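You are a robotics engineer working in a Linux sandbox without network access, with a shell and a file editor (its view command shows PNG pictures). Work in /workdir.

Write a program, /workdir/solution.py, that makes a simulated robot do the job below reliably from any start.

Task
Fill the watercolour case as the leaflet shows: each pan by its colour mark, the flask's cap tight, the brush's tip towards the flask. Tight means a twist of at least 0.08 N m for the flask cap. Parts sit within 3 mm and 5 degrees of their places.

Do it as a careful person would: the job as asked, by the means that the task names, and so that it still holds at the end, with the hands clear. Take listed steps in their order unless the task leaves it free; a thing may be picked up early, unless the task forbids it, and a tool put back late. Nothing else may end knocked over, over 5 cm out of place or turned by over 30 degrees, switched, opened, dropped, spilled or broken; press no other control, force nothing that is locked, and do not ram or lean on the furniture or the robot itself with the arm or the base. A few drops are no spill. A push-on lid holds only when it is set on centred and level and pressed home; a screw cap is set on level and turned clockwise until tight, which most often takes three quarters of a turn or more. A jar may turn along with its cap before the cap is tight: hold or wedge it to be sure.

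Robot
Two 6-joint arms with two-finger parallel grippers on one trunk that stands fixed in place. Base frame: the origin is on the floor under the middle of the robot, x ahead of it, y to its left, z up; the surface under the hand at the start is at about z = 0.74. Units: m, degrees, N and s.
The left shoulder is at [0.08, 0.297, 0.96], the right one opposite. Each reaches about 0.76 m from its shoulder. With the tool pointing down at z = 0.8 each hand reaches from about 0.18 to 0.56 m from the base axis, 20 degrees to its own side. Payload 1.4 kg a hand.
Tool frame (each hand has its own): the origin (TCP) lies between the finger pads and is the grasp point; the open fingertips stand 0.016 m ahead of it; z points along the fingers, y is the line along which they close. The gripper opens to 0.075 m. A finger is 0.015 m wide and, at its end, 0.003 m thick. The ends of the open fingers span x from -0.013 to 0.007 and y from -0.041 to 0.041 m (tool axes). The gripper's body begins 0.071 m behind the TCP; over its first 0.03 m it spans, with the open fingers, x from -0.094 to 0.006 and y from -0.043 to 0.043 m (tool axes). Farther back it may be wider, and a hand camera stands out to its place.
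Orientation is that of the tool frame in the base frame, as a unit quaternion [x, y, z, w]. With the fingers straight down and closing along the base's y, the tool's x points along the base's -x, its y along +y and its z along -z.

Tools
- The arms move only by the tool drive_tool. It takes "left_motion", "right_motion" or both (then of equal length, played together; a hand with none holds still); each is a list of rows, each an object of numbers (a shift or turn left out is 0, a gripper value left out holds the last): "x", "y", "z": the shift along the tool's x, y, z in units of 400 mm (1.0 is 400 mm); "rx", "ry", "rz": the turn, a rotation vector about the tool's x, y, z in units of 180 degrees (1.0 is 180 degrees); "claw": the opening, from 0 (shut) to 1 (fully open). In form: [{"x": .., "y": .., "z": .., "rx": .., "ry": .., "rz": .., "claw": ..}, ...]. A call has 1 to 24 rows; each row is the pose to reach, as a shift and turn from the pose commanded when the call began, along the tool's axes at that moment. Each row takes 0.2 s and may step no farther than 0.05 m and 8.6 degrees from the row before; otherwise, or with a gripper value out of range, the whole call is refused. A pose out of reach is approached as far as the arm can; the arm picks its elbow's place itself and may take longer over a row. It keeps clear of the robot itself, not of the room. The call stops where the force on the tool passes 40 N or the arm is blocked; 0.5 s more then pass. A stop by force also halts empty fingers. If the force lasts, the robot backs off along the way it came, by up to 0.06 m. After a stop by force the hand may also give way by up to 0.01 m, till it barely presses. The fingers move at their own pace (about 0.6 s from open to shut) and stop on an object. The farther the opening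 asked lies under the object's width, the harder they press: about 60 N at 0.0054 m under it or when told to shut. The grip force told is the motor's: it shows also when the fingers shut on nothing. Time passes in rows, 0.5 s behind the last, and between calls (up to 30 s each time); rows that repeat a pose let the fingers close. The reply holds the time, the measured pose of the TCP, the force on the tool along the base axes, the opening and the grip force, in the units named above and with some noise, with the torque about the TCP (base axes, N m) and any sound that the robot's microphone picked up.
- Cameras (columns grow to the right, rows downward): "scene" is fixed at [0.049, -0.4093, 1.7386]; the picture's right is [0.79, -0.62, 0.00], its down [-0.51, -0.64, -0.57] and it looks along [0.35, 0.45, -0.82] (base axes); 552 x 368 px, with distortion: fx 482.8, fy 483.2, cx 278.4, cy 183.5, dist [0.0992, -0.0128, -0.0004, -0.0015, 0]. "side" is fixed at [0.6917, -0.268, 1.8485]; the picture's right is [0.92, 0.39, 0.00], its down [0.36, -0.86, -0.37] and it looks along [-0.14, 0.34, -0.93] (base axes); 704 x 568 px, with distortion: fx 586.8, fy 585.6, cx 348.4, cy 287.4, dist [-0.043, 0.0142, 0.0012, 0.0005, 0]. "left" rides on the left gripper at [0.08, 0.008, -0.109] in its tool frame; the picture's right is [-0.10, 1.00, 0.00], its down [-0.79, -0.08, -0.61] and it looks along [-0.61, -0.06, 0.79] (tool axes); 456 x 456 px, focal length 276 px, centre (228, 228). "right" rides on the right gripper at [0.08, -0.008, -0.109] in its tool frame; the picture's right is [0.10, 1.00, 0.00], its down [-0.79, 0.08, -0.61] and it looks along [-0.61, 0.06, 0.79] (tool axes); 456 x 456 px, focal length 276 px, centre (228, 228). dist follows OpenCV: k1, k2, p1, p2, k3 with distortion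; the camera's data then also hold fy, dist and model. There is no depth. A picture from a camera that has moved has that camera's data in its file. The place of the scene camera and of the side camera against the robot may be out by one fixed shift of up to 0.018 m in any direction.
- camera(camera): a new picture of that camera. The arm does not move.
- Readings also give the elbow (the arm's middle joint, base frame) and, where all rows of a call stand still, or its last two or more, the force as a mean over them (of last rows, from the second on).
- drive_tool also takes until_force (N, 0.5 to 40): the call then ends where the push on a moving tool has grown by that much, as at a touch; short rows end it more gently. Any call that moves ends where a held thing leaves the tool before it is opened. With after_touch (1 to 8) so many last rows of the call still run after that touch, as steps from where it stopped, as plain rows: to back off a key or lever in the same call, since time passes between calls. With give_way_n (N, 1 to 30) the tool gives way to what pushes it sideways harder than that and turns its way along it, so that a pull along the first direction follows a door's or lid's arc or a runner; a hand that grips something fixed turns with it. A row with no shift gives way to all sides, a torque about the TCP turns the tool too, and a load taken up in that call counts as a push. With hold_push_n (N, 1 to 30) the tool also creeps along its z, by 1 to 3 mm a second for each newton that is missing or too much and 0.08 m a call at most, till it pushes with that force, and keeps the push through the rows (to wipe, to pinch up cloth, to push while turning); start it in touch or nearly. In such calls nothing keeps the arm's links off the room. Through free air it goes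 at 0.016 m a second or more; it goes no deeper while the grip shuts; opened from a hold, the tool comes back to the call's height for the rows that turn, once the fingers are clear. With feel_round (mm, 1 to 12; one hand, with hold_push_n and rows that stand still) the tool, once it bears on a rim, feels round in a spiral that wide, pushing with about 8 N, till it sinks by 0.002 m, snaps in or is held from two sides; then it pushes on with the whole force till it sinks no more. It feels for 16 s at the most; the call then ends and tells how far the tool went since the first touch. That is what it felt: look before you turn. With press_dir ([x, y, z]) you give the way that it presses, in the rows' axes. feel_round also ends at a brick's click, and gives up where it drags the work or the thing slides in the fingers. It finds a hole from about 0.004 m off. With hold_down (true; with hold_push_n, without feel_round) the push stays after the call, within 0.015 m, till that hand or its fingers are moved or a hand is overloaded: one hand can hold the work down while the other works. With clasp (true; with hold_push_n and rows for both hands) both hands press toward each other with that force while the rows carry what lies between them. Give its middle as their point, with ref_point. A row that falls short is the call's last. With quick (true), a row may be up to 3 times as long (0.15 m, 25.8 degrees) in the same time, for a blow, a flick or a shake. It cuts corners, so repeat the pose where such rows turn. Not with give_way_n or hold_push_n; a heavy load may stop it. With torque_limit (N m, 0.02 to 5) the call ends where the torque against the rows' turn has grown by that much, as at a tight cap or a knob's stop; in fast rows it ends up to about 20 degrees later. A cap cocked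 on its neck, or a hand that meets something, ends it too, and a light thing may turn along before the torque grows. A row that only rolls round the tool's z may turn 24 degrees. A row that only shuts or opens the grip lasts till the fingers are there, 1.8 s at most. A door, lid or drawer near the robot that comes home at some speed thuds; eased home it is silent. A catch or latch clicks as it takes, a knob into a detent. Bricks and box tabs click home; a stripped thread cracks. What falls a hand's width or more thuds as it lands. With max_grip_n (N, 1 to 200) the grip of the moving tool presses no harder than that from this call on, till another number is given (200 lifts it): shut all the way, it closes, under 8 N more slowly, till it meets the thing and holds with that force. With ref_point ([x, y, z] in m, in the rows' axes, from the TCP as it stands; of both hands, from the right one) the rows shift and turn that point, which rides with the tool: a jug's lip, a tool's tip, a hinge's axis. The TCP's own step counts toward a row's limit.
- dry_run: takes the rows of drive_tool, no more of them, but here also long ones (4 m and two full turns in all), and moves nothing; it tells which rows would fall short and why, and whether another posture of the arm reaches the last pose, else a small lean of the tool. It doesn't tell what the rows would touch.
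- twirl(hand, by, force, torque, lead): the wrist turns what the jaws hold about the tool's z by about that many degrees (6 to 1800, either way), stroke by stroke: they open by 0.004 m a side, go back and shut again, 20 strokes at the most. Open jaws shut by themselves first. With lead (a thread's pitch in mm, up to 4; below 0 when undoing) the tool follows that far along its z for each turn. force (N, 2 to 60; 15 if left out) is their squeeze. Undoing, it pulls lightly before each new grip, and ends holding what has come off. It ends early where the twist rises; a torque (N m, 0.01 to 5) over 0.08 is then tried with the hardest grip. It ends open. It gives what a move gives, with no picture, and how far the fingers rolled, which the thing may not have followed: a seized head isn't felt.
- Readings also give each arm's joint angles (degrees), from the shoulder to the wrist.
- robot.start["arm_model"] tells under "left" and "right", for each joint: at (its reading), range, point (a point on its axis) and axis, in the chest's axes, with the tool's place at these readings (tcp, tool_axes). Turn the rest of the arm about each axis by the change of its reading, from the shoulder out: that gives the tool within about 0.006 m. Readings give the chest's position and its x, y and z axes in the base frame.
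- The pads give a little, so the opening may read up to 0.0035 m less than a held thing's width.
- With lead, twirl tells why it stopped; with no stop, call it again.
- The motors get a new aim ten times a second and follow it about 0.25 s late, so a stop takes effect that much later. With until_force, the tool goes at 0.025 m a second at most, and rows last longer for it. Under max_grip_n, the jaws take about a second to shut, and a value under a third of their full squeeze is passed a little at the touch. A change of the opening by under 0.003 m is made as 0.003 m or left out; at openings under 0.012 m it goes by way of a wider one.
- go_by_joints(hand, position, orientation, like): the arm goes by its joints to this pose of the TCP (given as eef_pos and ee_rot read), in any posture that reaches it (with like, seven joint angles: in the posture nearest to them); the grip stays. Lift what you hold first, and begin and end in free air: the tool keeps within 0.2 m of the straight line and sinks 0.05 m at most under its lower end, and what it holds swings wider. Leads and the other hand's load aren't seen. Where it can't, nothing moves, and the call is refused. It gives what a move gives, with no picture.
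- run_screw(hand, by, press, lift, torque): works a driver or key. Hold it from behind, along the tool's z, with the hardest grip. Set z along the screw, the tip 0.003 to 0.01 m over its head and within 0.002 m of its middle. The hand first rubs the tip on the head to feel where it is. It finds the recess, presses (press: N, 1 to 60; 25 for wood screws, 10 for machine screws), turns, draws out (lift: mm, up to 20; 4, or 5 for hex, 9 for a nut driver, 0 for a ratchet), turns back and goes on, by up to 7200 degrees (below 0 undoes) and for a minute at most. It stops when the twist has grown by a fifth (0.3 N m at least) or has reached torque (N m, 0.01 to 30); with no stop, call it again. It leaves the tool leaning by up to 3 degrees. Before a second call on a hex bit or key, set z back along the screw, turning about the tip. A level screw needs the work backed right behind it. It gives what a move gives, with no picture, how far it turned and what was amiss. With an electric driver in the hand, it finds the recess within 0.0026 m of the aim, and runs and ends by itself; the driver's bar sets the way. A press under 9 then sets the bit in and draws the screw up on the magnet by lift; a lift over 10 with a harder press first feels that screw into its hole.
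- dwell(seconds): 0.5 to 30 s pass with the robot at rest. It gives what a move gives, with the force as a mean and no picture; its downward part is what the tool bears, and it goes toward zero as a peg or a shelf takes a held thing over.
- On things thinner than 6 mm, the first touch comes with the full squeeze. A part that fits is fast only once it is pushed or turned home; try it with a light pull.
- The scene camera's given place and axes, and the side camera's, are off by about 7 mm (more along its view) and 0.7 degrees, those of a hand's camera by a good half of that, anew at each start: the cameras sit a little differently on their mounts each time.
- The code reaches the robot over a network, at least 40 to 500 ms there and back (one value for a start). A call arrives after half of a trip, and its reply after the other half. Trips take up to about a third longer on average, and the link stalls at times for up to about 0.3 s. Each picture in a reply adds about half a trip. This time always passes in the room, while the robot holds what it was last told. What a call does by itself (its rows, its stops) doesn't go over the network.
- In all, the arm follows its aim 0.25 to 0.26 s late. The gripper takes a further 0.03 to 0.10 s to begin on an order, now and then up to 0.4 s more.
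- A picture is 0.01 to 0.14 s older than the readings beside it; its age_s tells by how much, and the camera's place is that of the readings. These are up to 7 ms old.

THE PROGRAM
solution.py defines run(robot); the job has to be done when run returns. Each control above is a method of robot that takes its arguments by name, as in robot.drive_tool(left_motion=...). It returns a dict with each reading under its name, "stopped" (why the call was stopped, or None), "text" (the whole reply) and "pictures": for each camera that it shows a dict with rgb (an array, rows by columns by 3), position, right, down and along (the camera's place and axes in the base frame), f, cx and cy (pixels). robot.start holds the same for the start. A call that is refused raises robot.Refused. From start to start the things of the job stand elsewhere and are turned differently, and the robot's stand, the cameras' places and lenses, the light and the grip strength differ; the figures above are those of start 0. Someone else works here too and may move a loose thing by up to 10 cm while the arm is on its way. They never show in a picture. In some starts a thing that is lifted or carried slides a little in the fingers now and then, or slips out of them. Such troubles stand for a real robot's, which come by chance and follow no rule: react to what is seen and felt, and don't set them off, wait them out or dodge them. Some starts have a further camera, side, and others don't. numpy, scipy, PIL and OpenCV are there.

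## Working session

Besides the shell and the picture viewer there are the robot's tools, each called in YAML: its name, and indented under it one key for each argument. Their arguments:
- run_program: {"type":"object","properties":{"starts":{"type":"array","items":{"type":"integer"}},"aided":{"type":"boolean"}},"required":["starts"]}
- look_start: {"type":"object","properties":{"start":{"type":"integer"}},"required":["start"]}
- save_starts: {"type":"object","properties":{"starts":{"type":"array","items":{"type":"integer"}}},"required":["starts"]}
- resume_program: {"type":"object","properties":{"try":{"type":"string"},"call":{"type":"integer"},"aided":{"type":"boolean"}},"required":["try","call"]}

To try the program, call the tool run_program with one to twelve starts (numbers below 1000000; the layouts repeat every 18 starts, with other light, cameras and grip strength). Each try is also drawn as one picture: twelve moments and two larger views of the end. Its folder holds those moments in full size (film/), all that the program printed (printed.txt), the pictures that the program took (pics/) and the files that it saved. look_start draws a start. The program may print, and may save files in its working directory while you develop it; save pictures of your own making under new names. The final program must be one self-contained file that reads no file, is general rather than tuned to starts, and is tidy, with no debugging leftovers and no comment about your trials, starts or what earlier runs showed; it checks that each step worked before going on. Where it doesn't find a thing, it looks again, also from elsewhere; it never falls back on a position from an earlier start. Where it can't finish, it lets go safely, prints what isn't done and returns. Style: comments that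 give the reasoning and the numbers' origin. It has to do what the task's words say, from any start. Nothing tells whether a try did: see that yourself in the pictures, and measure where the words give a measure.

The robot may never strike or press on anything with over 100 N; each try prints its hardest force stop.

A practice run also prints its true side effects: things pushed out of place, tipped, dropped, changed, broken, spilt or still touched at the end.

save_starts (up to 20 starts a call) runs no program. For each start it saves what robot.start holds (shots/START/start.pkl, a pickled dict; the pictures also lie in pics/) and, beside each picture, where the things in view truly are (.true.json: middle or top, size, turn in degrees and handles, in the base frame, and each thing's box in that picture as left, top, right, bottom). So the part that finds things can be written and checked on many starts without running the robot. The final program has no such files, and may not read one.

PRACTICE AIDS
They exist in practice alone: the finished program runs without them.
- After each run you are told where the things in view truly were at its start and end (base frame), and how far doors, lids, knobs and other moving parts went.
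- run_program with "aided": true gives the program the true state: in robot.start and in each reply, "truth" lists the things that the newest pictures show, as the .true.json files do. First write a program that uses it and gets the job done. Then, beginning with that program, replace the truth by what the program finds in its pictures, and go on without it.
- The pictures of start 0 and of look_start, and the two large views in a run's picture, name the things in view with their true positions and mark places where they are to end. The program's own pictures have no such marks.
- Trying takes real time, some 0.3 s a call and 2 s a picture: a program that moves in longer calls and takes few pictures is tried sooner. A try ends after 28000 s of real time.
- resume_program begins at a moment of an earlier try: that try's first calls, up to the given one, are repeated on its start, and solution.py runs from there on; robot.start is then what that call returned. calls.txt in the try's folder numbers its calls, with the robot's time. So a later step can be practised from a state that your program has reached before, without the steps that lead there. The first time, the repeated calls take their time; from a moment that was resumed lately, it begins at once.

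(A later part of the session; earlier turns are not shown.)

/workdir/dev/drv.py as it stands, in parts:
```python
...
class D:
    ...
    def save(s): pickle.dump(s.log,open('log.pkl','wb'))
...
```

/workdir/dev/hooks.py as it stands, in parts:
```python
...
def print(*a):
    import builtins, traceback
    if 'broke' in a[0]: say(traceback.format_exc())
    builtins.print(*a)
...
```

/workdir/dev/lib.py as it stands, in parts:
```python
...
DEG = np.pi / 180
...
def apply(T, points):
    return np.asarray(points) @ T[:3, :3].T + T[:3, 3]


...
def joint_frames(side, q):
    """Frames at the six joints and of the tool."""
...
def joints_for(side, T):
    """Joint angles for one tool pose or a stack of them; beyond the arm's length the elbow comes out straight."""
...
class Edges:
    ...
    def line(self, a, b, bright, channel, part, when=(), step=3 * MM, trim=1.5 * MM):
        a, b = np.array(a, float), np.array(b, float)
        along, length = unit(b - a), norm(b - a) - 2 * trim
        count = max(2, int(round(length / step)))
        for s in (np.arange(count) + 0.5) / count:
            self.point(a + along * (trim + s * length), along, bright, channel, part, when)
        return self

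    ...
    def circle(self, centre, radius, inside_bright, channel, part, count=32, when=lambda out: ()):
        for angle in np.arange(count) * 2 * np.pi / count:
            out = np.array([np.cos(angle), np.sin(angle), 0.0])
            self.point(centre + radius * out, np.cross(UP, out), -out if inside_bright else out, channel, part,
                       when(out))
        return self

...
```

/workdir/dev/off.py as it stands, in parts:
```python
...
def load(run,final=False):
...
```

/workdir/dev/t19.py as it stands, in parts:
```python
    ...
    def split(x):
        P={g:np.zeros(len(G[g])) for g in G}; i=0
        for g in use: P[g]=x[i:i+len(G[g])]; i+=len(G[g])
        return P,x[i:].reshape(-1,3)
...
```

```bash
cd /workdir; cat parts/p8_steps.py
```

```text
# ---------------------------------------------------------------- the job

class Job(Handler):
    # How far above its place each kind first meets the case: pins, pocket, socket, neck and cradles.
    ENTRY = {INSERT: 11.6 * MM, PAN: PLATE, FLASK: SOCKET_TOP - FLOOR, CAP: FLASK_TOP - SHOULDER, BRUSH: 6 * MM}

    capped = False          # once set on, the cap holds to the flask and can only be turned
    tight = False

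    def look_past(self, hold, place):
        """Find the case where the held thing hides too much of it, or where it has been pushed aside."""
        hand, start = hold.hand, hold.hand.pose
        for aside in (0, 0.07, -0.07):
            T = hand.lifted(start @ shift(y=aside), 0.06)
            if hand.margin(T) > 2 * DEG:
                hand.travel(T, T[2, 3])
                self.at[hold.name], picture = hold.pose, hand.look()
                if self.see_base(picture, place) or self.see_case(picture) and self.see_base(picture, place):
                    return True
        return False

    def aim(self, hold, place, height):
        """Bring the held thing that far above its place, by pictures that show both. The shut fingers may
        hide nearly all of the brush."""
        hand, seen_past = hold.hand, False
        for _ in range(4):
            picture = hand.look()
            if not (self.holds(hold) and (self.see_held(hold, picture) or hold.kind is BRUSH)):
                return False
            if not (self.see_base(picture, place) or seen_past or (seen_past := self.look_past(hold, place))):
                return False
            T = shift(z=height) @ self.at['case'] @ place @ hold.grasp
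            off = norm(to_vec(inv(T) @ hand.pose) * np.repeat((1, 0.1), 3))
            if off < 7 * MM:
                return True
            if hand.margin(T) < 0.5 * DEG:
                return False
            if off > 0.02:
                self.carry(hold, T @ inv(hold.grasp))
            else:
                hand.move(T, speed=0.05)
                self.settle(hand, T, 4 * MM)
        return False

    def is_down(self, hold, goal, attempt):
        """A thing that has missed stays 6 mm up or more. The readings are good to about 3 mm, so where they
        leave a doubt twice, the thing is let go of and a picture decides."""
        limit = 4 * MM if hold.kind is PAN and not attempt else 5.3 * MM
        return self.holds(hold) and hold.pose[2, 3] - goal[2, 3] < limit

    def lower(self, hold, goal, attempt):
        """Straight down. Where the insert comes to rest on the pins, it is rubbed over them in a widening
        spiral; friction in the joints swallows about half of its radius."""
        hand, T, entry = hold.hand, goal @ hold.grasp, self.ENTRY[hold.kind]
        hand.move(shift(z=entry + 3 * MM) @ T, speed=0.04)
        self.settle(hand, shift(z=entry + 3 * MM) @ T, 1 * MM)
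        if hold.kind is INSERT:
            hand.move(shift(z=entry - 6 * MM) @ T, speed=0.02)
            for ring in range(4):
                if hold.pose[2, 3] - goal[2, 3] < entry - 4.5 * MM or not self.holds(hold):
                    break
                spiral = zip(np.linspace(1 + ring, 2 + ring, 12) * 1.2 * MM, np.arange(12) * 30 * DEG + attempt * 2)
                hand.follow([shift(r * np.cos(angle), r * np.sin(angle), entry - 7 * MM) @ T for r, angle in spiral])
        hand.move(shift(z=-3 * MM) @ T, speed=0.03)
        if hold.kind is BRUSH:          # the cradles don't guide it lengthwise, so the arm's drift is made good
            along = goal[:3, 0]
            self.settle(hand, shift(*along * (along @ (T - hand.pose)[:3, 3])) @ hand.pose, 0.5 * MM, 5)
        return self.is_down(hold, goal, attempt)

    def tip_in(self, hold, goal, attempt):
        """A square foot has 0.5 mm of play, less than the arm can aim. So it is tilted till one corner is
        3 mm lower than the next, that corner is dipped in well clear of the walls and slid against them.
        The arm yields about 1.5 mm to a newton, so the command goes well beyond the walls, and deeper after a miss."""
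        hand, kind, ways, dip = hold.hand, hold.kind, [], (5.5 if attempt else 4) * MM
        rim = shift(z=self.ENTRY[kind]) @ goal
        for sx, sy in itertools.product((1, -1), repeat=2):
            corner = shift(*kind.half * (sx, sy))
            tilt = np.array([0, 0, 0, *(1.5 * MM / kind.half[::-1] * (-sy, sx)), 0])

            def held(out, depth, share):
                return rim @ corner @ shift(out * sx, out * sy, -depth) @ from_vec(share * tilt) @ inv(corner)

            way = [held(-3.5 * MM, -6 * MM, 1), held(-3.5 * MM, dip, 1), held(5 * MM, dip + 0.5 * MM, 1),
                   held(4 * MM, dip + 0.5 * MM, 0), held(0, self.ENTRY[kind] + 2.5 * MM, 0)]
            tools = np.array(way) @ hold.grasp
            gap = min(self.clearance(T @ hold.grasp, hold.width, hold.name)
                      for T in (held(-3.5 * MM, 2.5 * MM, 1), held(0, 3 * MM, 1)))
            if kind is PAN:
                gap = min(gap, self.distances(apply(way[0], kind.footprint), hold.name).min())
            if hand.margin(tools).min() > -1 * DEG:
                ways.append((strain(hand, tools).max() + max(0, 4 * MM - gap) / MM, tools))
        if not ways:
            return False
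        ways.sort(key=lambda way: way[0])
        ways = [tools for cost, tools in ways if cost <= ways[0][0] + 3]
        first, *rest = ways[attempt % len(ways)]
        hand.move(shift(z=8 * MM) @ first, first, speed=0.04)
        self.settle(hand, first)
        hand.move(*rest, speed=0.02)
        return self.is_down(hold, goal, attempt)

    def tip_on(self, hold, goal, attempt):
        """The cap has as little play. Tilted towards a finger, its low side hooks over the neck and is drawn
        against it; the flask is loose enough in its socket to centre itself. A first touch well off centre
        gives the neck's height as the arm reads it, and a cap that is on lies 4 mm lower. The hook catches
        within about 2 mm, so after a miss it is drawn farther or less far, and aimed ahead or behind."""
        hand, neck = hold.hand, shift(z=self.ENTRY[CAP]) @ goal
        across, ahead = unit(hold.grasp[:3, 1] * (1, 1, 0)), 0
        forth = np.cross(across, UP)
        tries = [(1.5, 0.5), (1.5, 2), (1.5, -1), (3.5, 0.5)], [(-0.5, 0.5), (1.5, 3.5), (1.5, -2.5), (3.5, 2)]

        def held(side, out, up, tilt=0):
            """The tool with the cap out to that side of the neck and up from it (mm), and tilted (degrees)."""
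            change = np.r_[(side * out * across + ahead * forth + up * UP) * MM, -side * tilt * DEG * forth]
            return neck @ from_vec(change) @ hold.grasp

        sides = sorted((1, -1), key=lambda side: strain(hand, held(side, 4, 5, 18)))
        sides = [side for side in sides if hand.margin(held(side, 4, 5, 18)) > 1 * DEG]
        if not sides:
            return False
        hand.move(held(sides[0], 7, 5), held(sides[0], 7, -4.5), speed=0.03)
        neck = shift(z=hold.pose[2, 3] - neck[2, 3]) @ neck
        for side, (draw, ahead) in zip(itertools.cycle(sides), tries[attempt % 2]):
            hand.move(shift(z=5 * MM) @ hand.pose, held(side, 4.5, 5, 18), held(side, 4.5, 0.7, 18), speed=0.04)
            self.settle(hand, held(side, 4.5, 0.7, 18), 1 * MM)
            hand.move(held(side, -draw, 0.7, 18), held(side, -draw, -2, 10), held(side, -draw, -4), held(side, 0, -7),
                      speed=0.02)
            self.capped = self.holds(hold) and hold.pose[2, 3] < neck[2, 3] - 2 * MM
            if self.capped or not self.holds(hold):
                break
        return self.capped

    def twist(self, hand, stroke):
        """Turn the gripped cap through these poses; True if it held fast, None if the grip missed it. The twist
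        is read less what the empty wrist's friction shows, and is taken to 0.2 N m, well over the 0.08 asked for."""
        idle = hand.twist
        hand.drive([hand.command], 0, max_grip_n=35)          # the pads slip at about 0.4 N m and spare the thread
        if not -4 * MM < hand.gap - 2 * CAP_RADIUS < 2.5 * MM:
            return None
        free = hand.follow(shift(z=-1.5 * MM) @ stroke, torque_limit=0.15)
        if free and hand.twist - idle < 0.13:
            return False
        for _ in range(8):
            hand.drive([hand.command @ turn('z', 2.5 * DEG)] * 2)
            if hand.twist - idle > 0.2:
                break
        fast = hand.twist - idle > 0.15          # short of 0.2 N m only where the case turns along
        hand.drive([hand.read] * 2)
        return fast

    def tighten(self):
        """Screw the cap down in quarter turns; the square socket holds the flask. Fingertips that bear on the
        flask's shoulder would feel like a tight cap, so it has to hold fast once more in a higher grip."""
        place = self.places['cap'] @ shift(z=6.5 * MM)
        tips = (self.at['case'] @ place)[:3, 3]
        strokes = [(hand, np.array([grasp_pose(tips, hand.azimuth(tips) + (first - angle) * DEG, 0)
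                                    for angle in range(-5, span + 1, 5)]))
                   for hand in self.hands for span in (90, 45) for first in range(-60, 111, 10)]
        hand, stroke = min(strokes, key=lambda option: strain(*option, 6 * DEG).max() + 60 / len(option[1])
                           + 20 * norm(option[0].pose[:3, 3] - tips))
        wide, in_a_row, higher = 2 * CAP_RADIUS + 16 * MM, 0, 0.0
        if norm(hand.pose[:3, 3] - stroke[0, :3, 3]) > 0.02:
            self.use(hand)
            hand.travel(hand.lifted(stroke[0], self.HOVER), gap=wide)
            self.see_base(hand.look(), place)
            stroke = shift(*(self.at['case'] @ place)[:3, 3] - tips) @ stroke
        for _ in range(2 + 1080 // (5 * len(stroke) - 10)):          # three turns at the most
            poses = shift(z=higher) @ stroke
            hand.fingers(wide)
            hand.move(*self.round_to(hand, poses[0]), poses[1], speed=0.16)
            self.settle(hand, poses[1])
            fast = self.twist(hand, poses[2:])
            if fast is None:          # the grip has missed the cap
                higher = max(higher - 1.5 * MM, -3 * MM)
            else:
                in_a_row, higher = (in_a_row + 1, 2 * MM) if fast else (0, higher)
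            if in_a_row == 2:
                break
        hand.drive([hand.command], wide, max_grip_n=200)
        hand.hold, self.tight = None, in_a_row == 2
        hand.rise(self.HOVER, 0.05)
        if self.check(hand, 'cap'):
            return self.tight
        where = self.at.pop('cap')
        self.capped = not self.sits(hand.look(), 'flask')          # a bare neck: the cap has come off
        self.at['cap'], self.tight = where, self.tight and self.capped
        return False

    @staticmethod
    def round_to(hand, T):
        """Upright poses that lead to T with the wrist rolling the way that its range allows."""
        start = hand.pose
        roll = hand.calibration.readings(T)[5] - hand.q[5]
        angle = roll + wrap(yaw_of(T @ FINGERS_DOWN) - yaw_of(start @ FINGERS_DOWN) - roll)
        return [pose((turn('z', (share - 1) * angle) @ T)[:3, :3], start[:3, 3] + share * (T[:3, 3] - start[:3, 3]))
                for share in (1 / 3, 2 / 3, 1)]

    def sits(self, picture, name):
        """Whether the picture shows the thing in its place. One that rests on a rim is so tilted or raised
        that a third of its edges miss."""
        kind, place = KINDS[name], self.places[name]
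        if not self.see_base(picture, place):
            return False
        T = inv(picture.T) @ self.at['case'] @ place
        T = facing(T) if kind is BRUSH else T
        top = self.at['case'][2, 3] + place[2, 3] + kind.height
        view = picture.without([body for body in self.bodies(name) if body[:, 2].max() > top + 2 * MM])
        edges = kind.edges.above(self.ENTRY[kind] + 2 * MM) if kind in (PAN, FLASK) else kind.edges
        sigma = np.array([(2 if kind is BRUSH else 0.7) * MM, 0.7 * MM, 0.5 * MM, 0.5 * DEG, 0.5 * DEG, 1 * DEG])
        fit = fit_edges(view, edges, T, sigma, (4, 2, 1.5, 1.5))
        if kind is BRUSH and not (agrees(fit, 'ferrule') or agrees(fit, 'end')):      # nothing else fixes it lengthwise
            return False
        near = norm((inv(T) @ fit.T)[:3, 3]) < {CAP: 1.7, BRUSH: 2.0}.get(kind, 2.3) * MM      # the task allows 3 mm
        enough = fit.share > (0.72 if kind is CAP else 0.82) and fit.whole > 0.4          # the cap's edges are faint
        return near and enough and looks_right(view, kind, fit) and is_named(name, fit)

    def check(self, hand, name, near=True):
        """Look whether the thing sits in its place: from where the hand is, if that is near, and from elsewhere."""
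        self.placed.discard(name)
        self.at[name] = self.at['case'] @ self.places[name]
        target = self.at[name][:3, 3]
        views = [T for _, T in viewpoints(hand, target, target[2] + np.array([0.08, 0.11]), row=150)]
        for T in ([None] * near + views[:25:12])[:3]:
            if T is not None:
                hand.travel(T, gap=Hand.FULL_GAP)
            picture = hand.look()
            if self.sits(picture, name):
                self.placed.add(name)
                self.fallen.discard(name)
                self.set_case(self.at['case'])
                if name == 'insert' and not self.placed & PAINTS.keys():
                    self.read_marks(picture)
                return True
        self.fallen.add(name)
        return False

    def read_marks(self, picture):
        """Give each pan the pocket beside its colour mark. Where marks are hidden, the leaflet's order decides."""
        unlike = -0.5 * np.eye(len(PAINTS))
        for row, (x, y) in zip(unlike, POCKETS):
            mark = patch((x, np.sign(y) * MARK_Y, PLATE), 0.4 * np.array(MARK_HALF))
            colour = picture.colour(apply(inv(picture.T) @ self.at['insert'], mark))
            if colour is not None:
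                row += paint_distances(colour)
        for name, pocket in zip(PAINTS, linear_sum_assignment(unlike.T)[1]):
            self.places[name] = INSERT_PLACE @ shift(*POCKETS[pocket])

    def put_in(self, hold):
        """Seat the held thing and let go of it."""
        hand, name, place = hold.hand, hold.name, inv(self.at['case']) @ hold.goal
        height = self.ENTRY[hold.kind] + 18 * MM
        seat = {PAN: self.tip_in, FLASK: self.tip_in, CAP: self.tip_on}.get(hold.kind, self.lower)
        self.carry(hold, shift(z=height) @ hold.goal)
        for attempt in range(4):
            if not (self.holds(hold) and self.aim(hold, place, height)):
                break
            goal = self.at['case'] @ place
            if seat(hold, goal, attempt):
                if name == 'cap':
                    return self.tighten()
                self.let_go(hold)
                return self.check(hand, name)
            if self.holds(hold):
                hand.move(shift(z=height) @ goal @ hold.grasp, speed=0.05)
        self.put_back(hold)
        return False

    def way_in(self, name):
        return self.plan(name, self.at['case'] @ self.variants(name), True)

    def install(self, name):
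        hold = self.pick(name, lambda: self.way_in(name))
        return bool(hold) and self.put_in(hold)

    def achieve(self, name):
        """Get one thing into its place, whatever lies between."""
        for attempt in range(6):
            if name == 'cap' and self.capped:
                if self.tighten() or attempt > 1:
                    return self.tight
            elif name not in self.at and not self.search(name):
                return False
            elif self.way_in(name) is None:          # no one grasp serves for taking it and for putting it in
                if not (self.set_aside(name, for_grasp=True) or name == 'insert' and self.pull_insert()
                        or self.bring_case()):
                    return False
                continue
            elif self.install(name):
                return True
            moves = self.case_moves
            if self.view_case(self.nearer('case')) and self.case_moves > moves:
                self.bring_case()
        return False

    def inspect(self):
        """A look at the whole; what is in doubt there is looked at closely. The pans hide much of the insert
        and the cap hides the flask, but they can't be in their places unless these are."""
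        hand = self.nearer('case')
        self.use(hand)
        for _, T in viewpoints(hand, self.at['case'][:3, 3], TABLE + np.array([0.15, 0.19]))[:1]:
            hand.travel(T, gap=Hand.FULL_GAP)
        picture = hand.look()
        self.see_case(picture)
        covered = {'insert': self.placed & PAINTS.keys(), 'flask': self.capped}
        shown = [name for name in self.places if name in self.placed and not covered.get(name)]
        for name in [name for name in shown if not self.sits(picture, name)]:
            hand = self.nearer(name)
            self.use(hand)
            self.check(hand, name, False)

    def missing(self):
        return [name for name in self.places if name not in self.placed or name == 'cap' and not self.tight]

    def work(self):
        self.survey()
        if 'case' not in self.at:
            return
        if self.bring_case():
            self.calibrate()
        for _ in range(3):
            for name in self.missing():
                base = 'insert' if name in PAINTS else 'flask' if name == 'cap' else None
                if base in (None, *self.placed):
                    self.safely(self.achieve, name)
            self.safely(self.inspect)
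            if not self.missing():
                return

    def safely(self, step, *arguments):
        """A step that breaks off, by a refused call or otherwise, must not leave anything in a hand."""
        try:
            step(*arguments)
        except Exception as error:
            print('A step broke off:', repr(error))
            for hand in self.hands:
                hold, hand.hold = hand.hold, None
                if hold and (hold.name == 'case' or hold.name == 'cap' and self.capped):
                    self.safely(self.let_go, hold)
                elif hold:
                    self.safely(self.put_back, hold)


def run(robot):
    job = Job(robot)
    job.safely(job.work)
    job.safely(job.use, None)
    print('Not done: ' + ', '.join(job.missing()) if job.missing() else 'The case is filled.')
```

```bash
cd /workdir; cat parts/p0_head.py parts/p1_geom.py; cat dev/build.sh; cat dev/ed.py; cat dev/x7.py
```

```text
"""Fill the watercolour case: insert, eight pans by their colour marks, flask, cap screwed tight, brush.

The parts have about 0.5 mm of play and the arms' readings are off by several millimetres and degrees, so:
  1. The hand cameras scan the table. Things are found by fitting models of their edges to the pictures.
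  2. Views of the case, which stands level on the table, give each arm's joint offsets and camera mount.
  3. The case is dragged to where both arms reach into it with their fingers about upright.
  4. Each part is looked at, taken, measured in the fingers against the case, and felt into its place.
  5. A picture has to show it there. What has slipped, tumbled or been moved is looked for and taken again.

Lengths are in metres and angles in radians, unless MM or DEG stands beside them.
"""
import copy
import functools
import itertools

import cv2
import numpy as np
from scipy.optimize import linear_sum_assignment
from scipy.spatial.transform import Rotation

MM = 1e-3
DEG = np.pi / 180
UP = np.array([0.0, 0.0, 1.0])


# ---------------------------------------------------------------- poses (4 x 4 matrices)

def pose(R=None, p=(0, 0, 0)):
    T = np.eye(4)
    if R is not None:
        T[:3, :3] = R
    T[:3, 3] = p
    return T


def shift(x=0.0, y=0.0, z=0.0):
    return pose(None, (x, y, z))


def turn(axis, angle):
    """Turn about the x, y or z axis."""
    i, j = {'x': (1, 2), 'y': (2, 0), 'z': (0, 1)}[axis]
    T = np.eye(4)
    T[i, i] = T[j, j] = np.cos(angle)
    T[j, i] = np.sin(angle)
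    T[i, j] = -T[j, i]
    return T


def flat(x, y, z, yaw):
    """Pose of a thing that stands level."""
    return shift(x, y, z) @ turn('z', yaw)


def inv(T):
    return pose(T[:3, :3].T, -T[:3, :3].T @ T[:3, 3])


def apply(T, points):
    return np.asarray(points) @ T[:3, :3].T + T[:3, 3]


def from_vec(v):
    """Pose from a shift and a rotation vector."""
    return pose(cv2.Rodrigues(np.array(v[3:6], float))[0], v[:3])


def to_vec(T):
    return np.r_[T[:3, 3], Rotation.from_matrix(T[:3, :3]).as_rotvec()]


def adjoint(T):
    """Turns a small shift and turn in the axes of the frame T into one in the outer axes."""
    R = T[:3, :3]
    return np.block([[R, np.cross(T[:3, 3], R.T).T], [np.zeros((3, 3)), R]])


def yaw_of(T):
    return np.arctan2(T[1, 0] - T[0, 1], T[0, 0] + T[1, 1])


def tilt_of(T):
    return np.arccos(np.clip(T[2, 2], -1, 1))


def level(T):
    return flat(*T[:3, 3], yaw_of(T))


def wrap(angle, period=2 * np.pi):
    return (angle + period / 2) % period - period / 2


def norm(v):
    return np.linalg.norm(v, axis=-1)


def unit(v):
    v = np.asarray(v, float)
    return v / np.maximum(norm(v), 1e-12)[..., None]


def between(A, B, share):
    """The pose a share of the way from A to B."""
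    return A @ from_vec(share * to_vec(inv(A) @ B))


# ---------------------------------------------------------------- the arms' geometry
# Link sizes and joint ranges are those of robot.start["arm_model"]. The six angles are: azimuth,
# shoulder, elbow, wrist pitch, wrist yaw and roll, with the same sense for both arms.

ARM_BASE = {'left': np.array([0.06, 0.3, 0.96]), 'right': np.array([0.06, -0.3, 0.96])}
SHOULDER_OUT, UPPER_ARM, FOREARM, WRIST_LINK = 0.02, 0.264, (0.245, 0.06), 0.074
TCP_OUT, TCP_AHEAD = 0.044, 0.1663       # the TCP from where the last two axes cross
FINGERS_DOWN = pose(np.diag([-1.0, 1.0, -1.0]))
JOINT_LOW = np.array([-140, -88, 14, -88, -88, -118]) * DEG    # the elbow is straight at 14 degrees
JOINT_HIGH = np.array([140, 118, 175, 88, 88, 118]) * DEG


def joint_frames(side, q):
    """Frames at the six joints and of the tool."""
    links = [pose(None, ARM_BASE[side]) @ turn('z', q[0]),
             shift(SHOULDER_OUT) @ turn('y', q[1]),
             shift(z=UPPER_ARM) @ turn('y', q[2] - np.pi / 2),
             shift(FOREARM[0], 0, FOREARM[1]) @ turn('y', q[3] - np.pi / 2),
             shift(z=-WRIST_LINK) @ turn('x', q[4]),
             turn('z', q[5]),
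             shift(-TCP_OUT, 0, -TCP_AHEAD) @ FINGERS_DOWN]
    return list(itertools.accumulate(links, np.matmul))


def forward(side, q):
    return joint_frames(side, q)[-1]


def joints_for(side, T):
    """Joint angles for one tool pose or a stack of them; beyond the arm's length the elbow comes out straight."""
    x, z = T[..., :3, 0], T[..., :3, 2]
    wrist = T[..., :3, 3] - TCP_OUT * x - TCP_AHEAD * z - ARM_BASE[side]
    azimuth = np.arctan2(wrist[..., 1], wrist[..., 0])
    c, s = np.cos(azimuth), np.sin(azimuth)
    wrist_yaw = np.arcsin(np.clip(c * z[..., 1] - s * z[..., 0], -1, 1))
    pitch = np.arctan2(-(c * z[..., 0] + s * z[..., 1]), -z[..., 2])
    out = np.hypot(wrist[..., 0], wrist[..., 1]) - SHOULDER_OUT + WRIST_LINK * np.sin(pitch)
    up = wrist[..., 2] + WRIST_LINK * np.cos(pitch)
    forearm = np.hypot(*FOREARM)
    bend = np.arccos(np.clip((out ** 2 + up ** 2 - UPPER_ARM ** 2 - forearm ** 2) / (2 * UPPER_ARM * forearm), -1, 1))
    shoulder = np.arctan2(out, up) - np.arctan2(forearm * np.sin(bend), UPPER_ARM + forearm * np.cos(bend))
    elbow = bend + np.arctan2(FOREARM[1], FOREARM[0])
    ahead = np.stack([c * np.cos(pitch), s * np.cos(pitch), -np.sin(pitch)], -1)
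    roll = np.arctan2(-(ahead * T[..., :3, 1]).sum(-1), -(ahead * x).sum(-1))
    return np.stack([azimuth, shoulder, elbow, pitch - shoulder - elbow + np.pi, wrist_yaw, roll], -1)


def tool_pose(p, heading, lean=0.0, side_lean=0.0):
    """Fingers down with the camera behind them as seen along heading; lean swings the tips ahead."""
    return flat(*p, heading) @ turn('y', -lean) @ turn('x', side_lean) @ FINGERS_DOWN

cd /workdir/parts; cat p[0-9]*.py > /workdir/dev/lib.py
if [ -n "$1" ] && [ "$1" != final ]; then cat /workdir/dev/lib.py /workdir/dev/hooks.py /workdir/dev/$1 > /workdir/solution.py; fi
if [ "$1" = "final" ]; then cp /workdir/dev/lib.py /workdir/solution.py; fi
def sub(f,*pairs):
    f=f if f.startswith('/') else '/workdir/parts/'+f
    s=open(f).read()
    for a,b in zip(pairs[::2],pairs[1::2]):
        assert a in s,(f,a); s=s.replace(a,b)
    open(f,'w').write(s)
def cut(f,a,b,new):
    f=f if f.startswith('/') else '/workdir/parts/'+f
    s=open(f).read(); i=s.index(a); j=s.index(b,i) if b else len(s)
    open(f,'w').write(s[:i]+new+s[j:])
def run(robot):
    try: _run(Counted(robot))
    finally: dump()
```

```bash
cd /workdir/dev; cat > t45.py <<'E'
from lib import *
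import pickle, collections, re
D=pickle.load(open('../runs/060_start159/dry.pkl','rb'))
c=collections.Counter(re.sub(r'[-\d.]+','#',t)[:200] for T,t in D)
for k,v in c.most_common(): print(v,k)
rows=[]
for T,t in D:
    bad = 'row 3: the arm would meet' in t
    ok = 'every row is in reach' in t
    if not(bad or ok): continue
    F=joint_frames('left',joints_for('left',T))
    rows.append((bad,*apply(T,(0.08,0,-0.109)),*F[4][:3,3],*F[3][:3,3],*T[:3,3], *apply(T,(-0.09,0,-0.085))))
R=np.array(rows); np.save('dry.npy',R)
import matplotlib
E
python t45.py 2>&1 | tail -30
```

```text
635 every row is in reach
104 left hand would fall short: row # (row #: the arm would meet the robot's body; short by # m and # degrees; no clear posture reaches the last pose from here; it does with the tool turned by [#, #, #] d
93 left hand would fall short: row # (row #: the arm would meet the robot's body; short by # m and # degrees; no clear posture reaches the last pose from here)
17 left hand would fall short: row # (row #: joint # at its end (# is at the shoulder); short by # m and # degrees; another posture of the arm reaches the last pose)
13 left hand would fall short: row #, #, # (row #: joint # at its end (# is at the shoulder); short by # m and # degrees; another posture of the arm reaches the last pose)
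9 left hand would fall short: row #, # (row #: the arm would meet the robot's body; short by # m and # degrees; no clear posture reaches the last pose from here)
8 left hand would fall short: row #, # (row #: joint # at its end (# is at the shoulder); short by # m and # degrees; another posture of the arm reaches the last pose)
8 left hand would fall short: row # (row #: the arm can't take that pose from this posture; short by # m and # degrees; another posture of the arm reaches the last pose)
6 left hand would fall short: row #, # (row #: joint # at its end (# is at the shoulder); short by # m and # degrees; no clear posture reaches the last pose from here)
5 left hand would fall short: row #, #, # (row #: joint # at its end (# is at the shoulder); short by # m and # degrees; no clear posture reaches the last pose from here)
1 left hand would fall short: row #, #, # (row #: joint # at its end (# is at the shoulder); short by # m and # degrees; no clear posture reaches the last pose from here; it does with the tool turned by
1 left hand would fall short: row #, # (row #: the arm can't take that pose from this posture; short by # m and # degrees; no clear posture reaches the last pose from here; it does with the tool turned 
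Traceback (most recent call last):
  File "/workdir/dev/t45.py", line 14, in <module>
    import matplotlib
ModuleNotFoundError: No module named 'matplotlib'
```

```bash
cd /workdir/dev; cat > t46.py <<'E'
import numpy as np, cv2
R=np.load('dry.npy'); bad=R[:,0]>0
cam=R[:,1:4]; w=R[:,4:7]; w3=R[:,7:10]; tcp=R[:,10:13]; body=R[:,13:16]
def plot(X,Y,m,name,xr,yr):
    im=np.full((500,500,3),255,np.uint8)
    for g in np.arange(-1,2,0.05):
        x=int((g-xr[0])/(xr[1]-xr[0])*500); y=499-int((g-yr[0])/(yr[1]-yr[0])*500)
        cv2.line(im,(x,0),(x,499),(220,220,220)); cv2.line(im,(0,y),(499,y),(220,220,220))
        cv2.putText(im,'%.2f'%g,(x,495),0,0.35,(0,0,0)); cv2.putText(im,'%.2f'%g,(0,y),0,0.35,(0,0,0))
    for x,y,b in zip(X[m],Y[m],bad[m]):
        cv2.circle(im,(int((x-xr[0])/(xr[1]-xr[0])*500),499-int((y-yr[0])/(yr[1]-yr[0])*500)),2,(0,0,255) if b else (0,160,0),-1)
    cv2.putText(im,name,(60,15),0,0.5,(0,0,0)); return im
m=cam[:,0]>0.2
a=[plot(w[:,0],w[:,1],m,'wrist x,y (cam x>0.2)',(0.05,0.35),(-0.2,0.4)),plot(w[:,0],w[:,2],m,'wrist x,z',(0.05,0.35),(0.85,1.15)),plot(w3[:,0],w3[:,1],m,'pitch joint x,y',(0.0,0.35),(-0.2,0.4))]
m2=w[:,0]>0.22
b=[plot(cam[:,0],cam[:,1],m2,'cam x,y (wrist x>0.22)',(0.1,0.4),(-0.2,0.4)),plot(cam[:,0],cam[:,2],m2,'cam x,z',(0.1,0.4),(0.8,1.1)),plot(w3[:,0],w3[:,2],m,'pitch joint x,z',(0.0,0.35),(0.9,1.2))]
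cv2.imwrite('v.png',np.vstack([np.hstack(a),np.hstack(b)]))
E
python t46.py
```

```text
(no output)
```

View /workdir/dev/v.png

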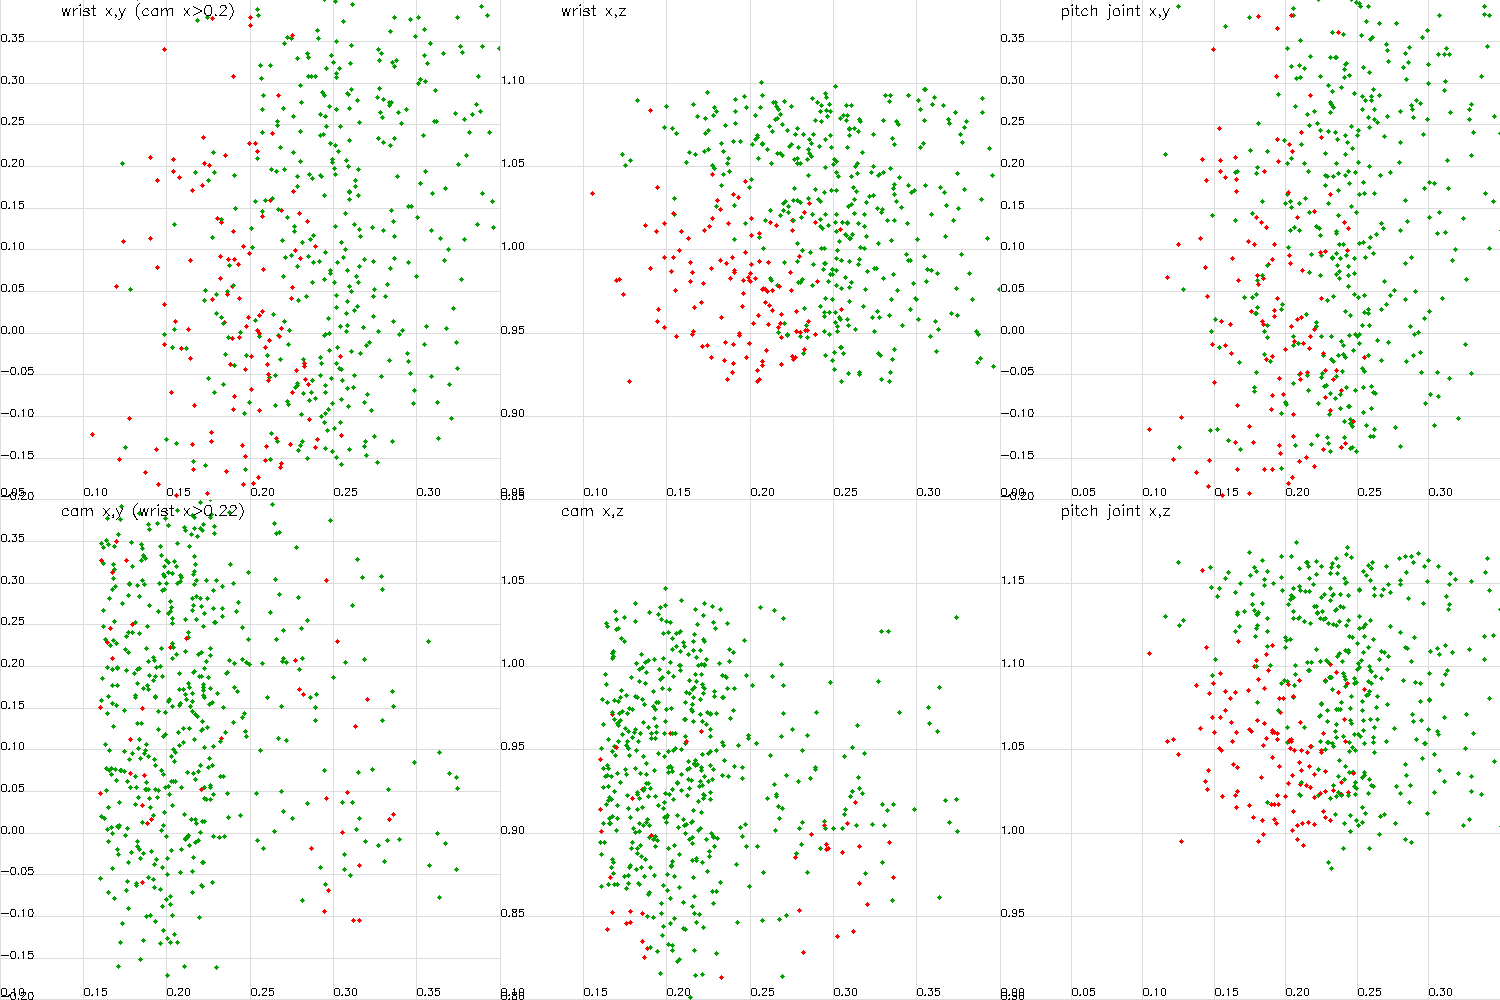

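```bash
cd /workdir/dev; cat > t47.py <<'E'
from lib import *
import pickle
D=pickle.load(open('../runs/060_start159/dry.pkl','rb'))
Ts=[];bad=[]
for T,t in D:
    b='row 3: the arm would meet' in t; ok='every row is in reach' in t
    if b or ok: Ts.append(T); bad.append(b)
Ts=np.array(Ts); bad=np.array(bad)
left=bad.copy()
P=np.array(list(itertools.product(np.arange(-0.11,0.12,0.01),(-0.04,-0.02,0,0.02,0.04),np.arange(-0.25,0.02,0.015))))
W=np.einsum('nij,pj->pni',Ts[:,:3,:3],P)+Ts[None,:,:3,3]
for it in range(5):
    best=[]
    for b in np.arange(0.8,1.12,0.01):
        low=W[:,:,2]<b
        a=np.where(low&~bad[None],W[:,:,0],9).min(1)
        n=(low&(W[:,:,0]<a[:,None])&left[None]).sum(1)
        k=n.argmax(); best.append((n[k],b,a[k],k))
    best.sort(reverse=True)
    for n,b,a,k in best[:3]: print(n,round(b,3),round(a,4),P[k].round(3))
    n,b,a,k=best[0]; left&=~((W[k,:,2]<b)&(W[k,:,0]<a)); print('left',left.sum())
for T in Ts[left]: print(T[:3,3].round(3),(joints_for('left',T)/DEG).round())
E
python t47.py
```

```text
115 0.91 0.2144 [-0.02   0.    -0.055]
113 0.88 0.2155 [-0.02   0.    -0.025]
109 0.89 0.2162 [-0.02  0.   -0.04]
left 82
27 0.87 0.1867 [-0.08  -0.04  -0.055]
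27 0.86 0.1799 [-0.09 -0.04 -0.04]
26 0.89 0.1681 [-0.1  -0.04 -0.07]
left 55
22 0.87 0.1849 [-0.    -0.02   0.005]
20 0.89 0.1698 [-0.02 -0.04 -0.01]
19 0.9 0.1868 [-0.01  -0.02  -0.025]
left 33
12 0.87 0.2003 [ 0.06   0.    -0.115]
12 0.86 0.185 [ 0.08   0.    -0.115]
12 0.85 0.1911 [ 0.08  0.   -0.1 ]
left 21
7 1.12 0.1607 [-0.     0.02  -0.205]
7 1.09 0.1601 [ 0.01   0.02  -0.175]
7 1.08 0.1613 [-0.01  0.02 -0.16]
left 14
[0.252 0.37  0.785] [ 33.   5. 151.  24.   0.  91.]
[ 0.214 -0.042  0.817] [-66.  40.  88.  52.   0.  -3.]
[ 0.312 -0.001  0.778] [-53.  27. 124.   2.  18.  49.]
[0.208 0.216 0.805] [-16.  -4. 153.  31.   0.  69.]
[0.176 0.288 0.882] [-12. -35. 150.  62. -10. -72.]
[0.173 0.266 0.93 ] [   8.  -44.  144.   78.  -31. -103.]
[0.162 0.249 0.89 ] [-19. -37. 149.  67. -20. -88.]
[ 0.204 -0.18   0.81 ] [-65.  48.  80.  38. -39. -79.]
[0.194 0.307 0.863] [ 33. -22. 152.  53.  -9.  70.]
[ 0.212 -0.159  0.817] [-72.  56.  59.  55.   0.   0.]
[ 0.214 -0.038  0.777] [-66.  53.  77.  60.   0.  -1.]
[0.209 0.252 0.8  ] [-24.  -5. 154.  27.  -3. -33.]
[0.182 0.27  0.928] [-48. -34. 143.  74.  10. -77.]
[0.232 0.299 0.832] [ 26. -15. 157.  33. -13.  68.]
```

```bash
cd /workdir/dev; cat > t48.py <<'E'
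from lib import *
import pickle
from scipy.optimize import minimize
D=pickle.load(open('../runs/060_start159/dry.pkl','rb'))
Ts=[];bad=[]
for T,t in D:
    b='row 3: the arm would meet' in t; ok='every row is in reach' in t
    if b or ok: Ts.append(T); bad.append(b)
Ts=np.array(Ts); bad=np.array(bad)
q=joints_for('left',Ts)
def score(v):
    a,b=v[:2]; S=v[2:].reshape(-1,4)
    W=np.einsum('nij,pj->pni',Ts[:,:3,:3],S[:,:3])+Ts[None,:,:3,3]
    dx,dz=W[...,0]-a,W[...,2]-b
    d=np.hypot(np.maximum(dx,0),np.maximum(dz,0))+np.minimum(np.maximum(dx,dz),0)
    return (d-S[:,3:]).min(0)
def loss(v,s): 
    m=score(v)*np.where(bad,1,-1)/s
    return np.minimum(np.logaddexp(0,m),4+0.05*m.clip(0)).sum()
rng=np.random.default_rng(0); res=[]
for k in range(8):
    v=np.array([0.13,0.85, -0.044,0,-0.07,0.09, 0.08,0,-0.109,0.05, -0.044,0,-0.16,0.05])+rng.normal(0,0.015,14)
    for s in (0.006,0.003,0.0015): v=minimize(loss,v,args=(s,)).x
    wrong=(score(v)<0)!=bad
    res.append((wrong.sum(),v)); print(wrong.sum(),(wrong&bad).sum(),v.round(3))
v=min(res,key=lambda r:r[0])[1]; sc=score(v)
for T,s,b,qq in zip(Ts,sc,bad,q):
    if (s<0)!=b: print(b,round(s*1000),T[:3,3].round(3),(qq/DEG).round())
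E
python t48.py
```

```text
35 23 [ 0.14   0.846 -0.024 -0.001 -0.051  0.09   0.083  0.002 -0.124  0.039
 -0.053  0.001 -0.195  0.047]
35 23 [ 0.14   0.846 -0.024 -0.001 -0.051  0.09   0.083  0.002 -0.124  0.039
 -0.03   0.001 -0.171  0.036]
35 23 [ 0.14   0.846 -0.024 -0.001 -0.051  0.09   0.083  0.002 -0.124  0.039
 -0.032  0.023 -0.179  0.073]
35 23 [ 0.14   0.846 -0.024 -0.001 -0.051  0.09   0.083  0.002 -0.124  0.039
 -0.044  0.01  -0.179  0.056]
35 23 [ 0.14   0.846 -0.024 -0.001 -0.051  0.09   0.083  0.002 -0.124  0.039
 -0.02   0.02  -0.15   0.017]
38 24 [ 0.096  0.827 -0.036  0.004 -0.102  0.158 -0.015 -0.048 -0.012  0.079
 -0.041 -0.009 -0.166  0.034]
35 23 [ 0.14   0.846 -0.024 -0.001 -0.051  0.09   0.083  0.002 -0.124  0.039
 -0.04   0.015 -0.158  0.041]
36 23 [ 0.141  0.848 -0.023 -0.001 -0.051  0.089  0.082  0.002 -0.126  0.038
  0.689  0.364 -0.787 -0.996]
True 9 [0.252 0.37  0.785] [ 33.   5. 151.  24.   0.  91.]
True 26 [0.175 0.313 0.906] [ 27. -33. 145.  68.   0.  66.]
True 0 [0.199 0.16  0.85 ] [-49.  11. 126.  52.   2.  -9.]
True 1 [ 0.307 -0.033  0.799] [-61.  41.  92.  43.  31.  65.]
True 3 [0.201 0.141 0.853] [-48.   8. 127.  50.  -9. -30.]
True 20 [ 0.266 -0.102  0.783] [-68.  55.  69.  56.   0. -60.]
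False -1 [0.231 0.143 0.868] [-61. -13. 146.  37.  10. -89.]
False -13 [ 0.231 -0.13   0.807] [ -70.   50.   72.   62.   -9. -110.]
True 7 [0.176 0.288 0.882] [-12. -35. 150.  62. -10. -72.]
True 19 [ 0.269 -0.03   0.785] [-64.  39.  99.  43.   0. -80.]
True 5 [0.192 0.012 0.876] [-66.   3. 127.  32. -12. -56.]
True 36 [0.174 0.267 0.913] [ -9. -36. 143.  74.  10.  99.]
False -1 [ 0.168 -0.128  0.884] [-82.  41.  71.  68.   0. -86.]
True 51 [0.173 0.266 0.93 ] [   8.  -44.  144.   78.  -31. -103.]
True 12 [0.162 0.249 0.89 ] [-19. -37. 149.  67. -20. -88.]
False -2 [ 0.219 -0.075  0.812] [-64.  42.  85.  49. -14. -30.]
True 4 [ 0.177 -0.153  0.874] [-66.  39.  80.  53. -40. -89.]
True 10 [ 0.256 -0.012  0.797] [-64.  35. 102.  43.   0. -67.]
True 9 [0.256 0.073 0.81 ] [-57.  20. 123.  37.   0. -78.]
False -2 [0.32  0.062 0.766] [-52.  26. 134.  -5.  32.  49.]
False -4 [0.184 0.06  0.872] [-66.  15. 113.  60.  -8. -70.]
True 2 [ 0.19  -0.058  0.87 ] [-68.  22. 103.  41. -15. -47.]
True 42 [0.173 0.359 0.918] [ -8. -30. 143.  75.  40.  92.]
True 0 [0.245 0.03  0.812] [-63.  26. 113.  41.   0. -66.]
False -5 [0.229 0.205 0.839] [-40. -17. 153.  33.  -2. -73.]
True 39 [0.182 0.27  0.928] [-48. -34. 143.  74.  10. -77.]
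False -4 [0.203 0.011 0.853] [ -63.   27.  100.   68.  -16. -109.]
False -5 [0.219 0.082 0.814] [-57.  20. 121.  39.   0. -20.]
False 0 [ 0.307 -0.058  0.835] [-64.  32. 100.  31.  37.  64.]
True 15 [ 0.271 -0.167  0.792] [-71.  55.  68.  47.   1. -82.]
True 6 [ 0.262 -0.143  0.776] [-71.  51.  80.  39.   1. -83.]
True 22 [ 0.274 -0.043  0.773] [-63.  35. 109.  25.  -4. -82.]
False -3 [0.223 0.032 0.86 ] [ -67.   13.  119.   48.    0. -103.]
False -8 [0.207 0.001 0.867] [-72.  12. 119.  39.   2. -79.]
True 38 [0.165 0.347 0.918] [ 31. -37. 142.  72.  10.  79.]
```

```bash
cd /workdir/dev; cat > t49.py <<'E'
from lib import *
import pickle, glob, json
D=pickle.load(open('../runs/060_start159/dry.pkl','rb'))
Ts=[];bad=[]
for T,t in D:
    b='row 3: the arm would meet' in t; ok='every row is in reach' in t
    if b or ok: Ts.append(T); bad.append(b)
Ts=np.array(Ts); bad=np.array(bad)
q=joints_for('left',Ts)
pt=lambda p: Ts[:,:3,:3]@np.array(p)+Ts[:,:3,3]
cam=pt((0.08,0,-0.109))
for zone in (Ts[:,0,3]>0.235, Ts[:,0,3]>0):
  print('zone',zone.sum(),(zone&bad).sum())
  for p in ((-0.044,0,-0.1663),(-0.044,0,-0.09),(-0.044,0,-0.05),(-0.03,0,-0.07)):
    w=pt(p)
    for a in (0.23,0.24,0.25):
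        b=0.88-p[2]
        hit=((cam[:,0]<0.2)&(cam[:,2]<0.9))|((w[:,0]<a)&(w[:,2]<b))
        print(p,a,round(b,3),'miss',(zone&bad&~hit).sum(),'false',(zone&~bad&hit).sum())
w=pt((-0.044,0,-0.1663)); hit=((cam[:,0]<0.2)&(cam[:,2]<0.9))|((w[:,0]<0.24)&(w[:,2]<1.05))
for T,qq,ww in zip(Ts[bad&~hit],q[bad&~hit],w[bad&~hit]): print(T[:3,3].round(3),(qq/DEG).round(),ww.round(3))
E
python t49.py; ls ../shots | head -30; ls ../shots/0/pics; python - <<'E'
import json,glob
xs=[]
for f in glob.glob('/workdir/shots/*/pics/*scene*.true.json'):
    d=json.load(open(f))
    d=d if isinstance(d,list) else d.get('things',d)
    for t in d:
        p=t.get('middle') or t.get('top')
        if p: xs.append((round(p[0],3),round(p[1],3),t['name'],f.split('/')[3]))
print(sorted(xs)[:25])
E
```

```text
zone 494 31
(-0.044, 0, -0.1663) 0.23 1.046 miss 3 false 76
(-0.044, 0, -0.1663) 0.24 1.046 miss 0 false 95
(-0.044, 0, -0.1663) 0.25 1.046 miss 0 false 123
(-0.044, 0, -0.09) 0.23 0.97 miss 3 false 61
(-0.044, 0, -0.09) 0.24 0.97 miss 0 false 75
(-0.044, 0, -0.09) 0.25 0.97 miss 0 false 100
(-0.044, 0, -0.05) 0.23 0.93 miss 3 false 60
(-0.044, 0, -0.05) 0.24 0.93 miss 0 false 72
(-0.044, 0, -0.05) 0.25 0.93 miss 0 false 91
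(-0.03, 0, -0.07) 0.23 0.95 miss 7 false 59
(-0.03, 0, -0.07) 0.24 0.95 miss 3 false 68
(-0.03, 0, -0.07) 0.25 0.95 miss 0 false 90
zone 832 197
(-0.044, 0, -0.1663) 0.23 1.046 miss 24 false 103
(-0.044, 0, -0.1663) 0.24 1.046 miss 13 false 131
(-0.044, 0, -0.1663) 0.25 1.046 miss 10 false 170
(-0.044, 0, -0.09) 0.23 0.97 miss 17 false 90
(-0.044, 0, -0.09) 0.24 0.97 miss 11 false 115
(-0.044, 0, -0.09) 0.25 0.97 miss 11 false 150
(-0.044, 0, -0.05) 0.23 0.93 miss 21 false 90
(-0.044, 0, -0.05) 0.24 0.93 miss 16 false 110
(-0.044, 0, -0.05) 0.25 0.93 miss 16 false 141
(-0.03, 0, -0.07) 0.23 0.95 miss 17 false 90
(-0.03, 0, -0.07) 0.24 0.95 miss 13 false 117
(-0.03, 0, -0.07) 0.25 0.95 miss 10 false 146
[0.175 0.313 0.906] [ 27. -33. 145.  68.   0.  66.] [0.172 0.357 1.073]
[0.195 0.122 0.837] [-41.   7. 133.  50.  -1.  93.] [0.244 0.139 1.   ]
[0.176 0.288 0.882] [-12. -35. 150.  62. -10. -72.] [0.177 0.274 1.053]
[0.174 0.267 0.913] [ -9. -36. 143.  74.  10.  99.] [0.174 0.282 1.084]
[0.173 0.266 0.93 ] [   8.  -44.  144.   78.  -31. -103.] [0.151 0.313 1.094]
[0.162 0.249 0.89 ] [-19. -37. 149.  67. -20. -88.] [0.167 0.263 1.061]
[ 0.204 -0.18   0.81 ] [-65.  48.  80.  38. -39. -79.] [ 0.255 -0.122  0.964]
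[0.173 0.359 0.918] [ -8. -30. 143.  75.  40.  92.] [0.185 0.282 1.072]
[0.182 0.27  0.928] [-48. -34. 143.  74.  10. -77.] [0.14  0.211 1.084]
[ 0.191 -0.063  0.856] [-59.  30.  98.  54. -40. -92.] [ 0.255 -0.028  1.012]
[ 0.197 -0.141  0.815] [-67.  51.  69.  63. -30. -96.] [ 0.24  -0.128  0.981]
[0.194 0.272 0.844] [-16.  -7. 145.  49.  -7. -44.] [0.241 0.249 1.008]
[0.165 0.347 0.918] [ 31. -37. 142.  72.  10.  79.] [0.16  0.361 1.089]
0
1
10
11
12
13
14
15
16
17
2
3
4
5
6
7
8
9
000_left.json
000_left.png
000_left.true.json
000_right.json
000_right.png
000_right.true.json
000_scene.json
000_scene.png
000_scene.true.json
000_side.json
000_side.png
000_side.true.json
[]
```

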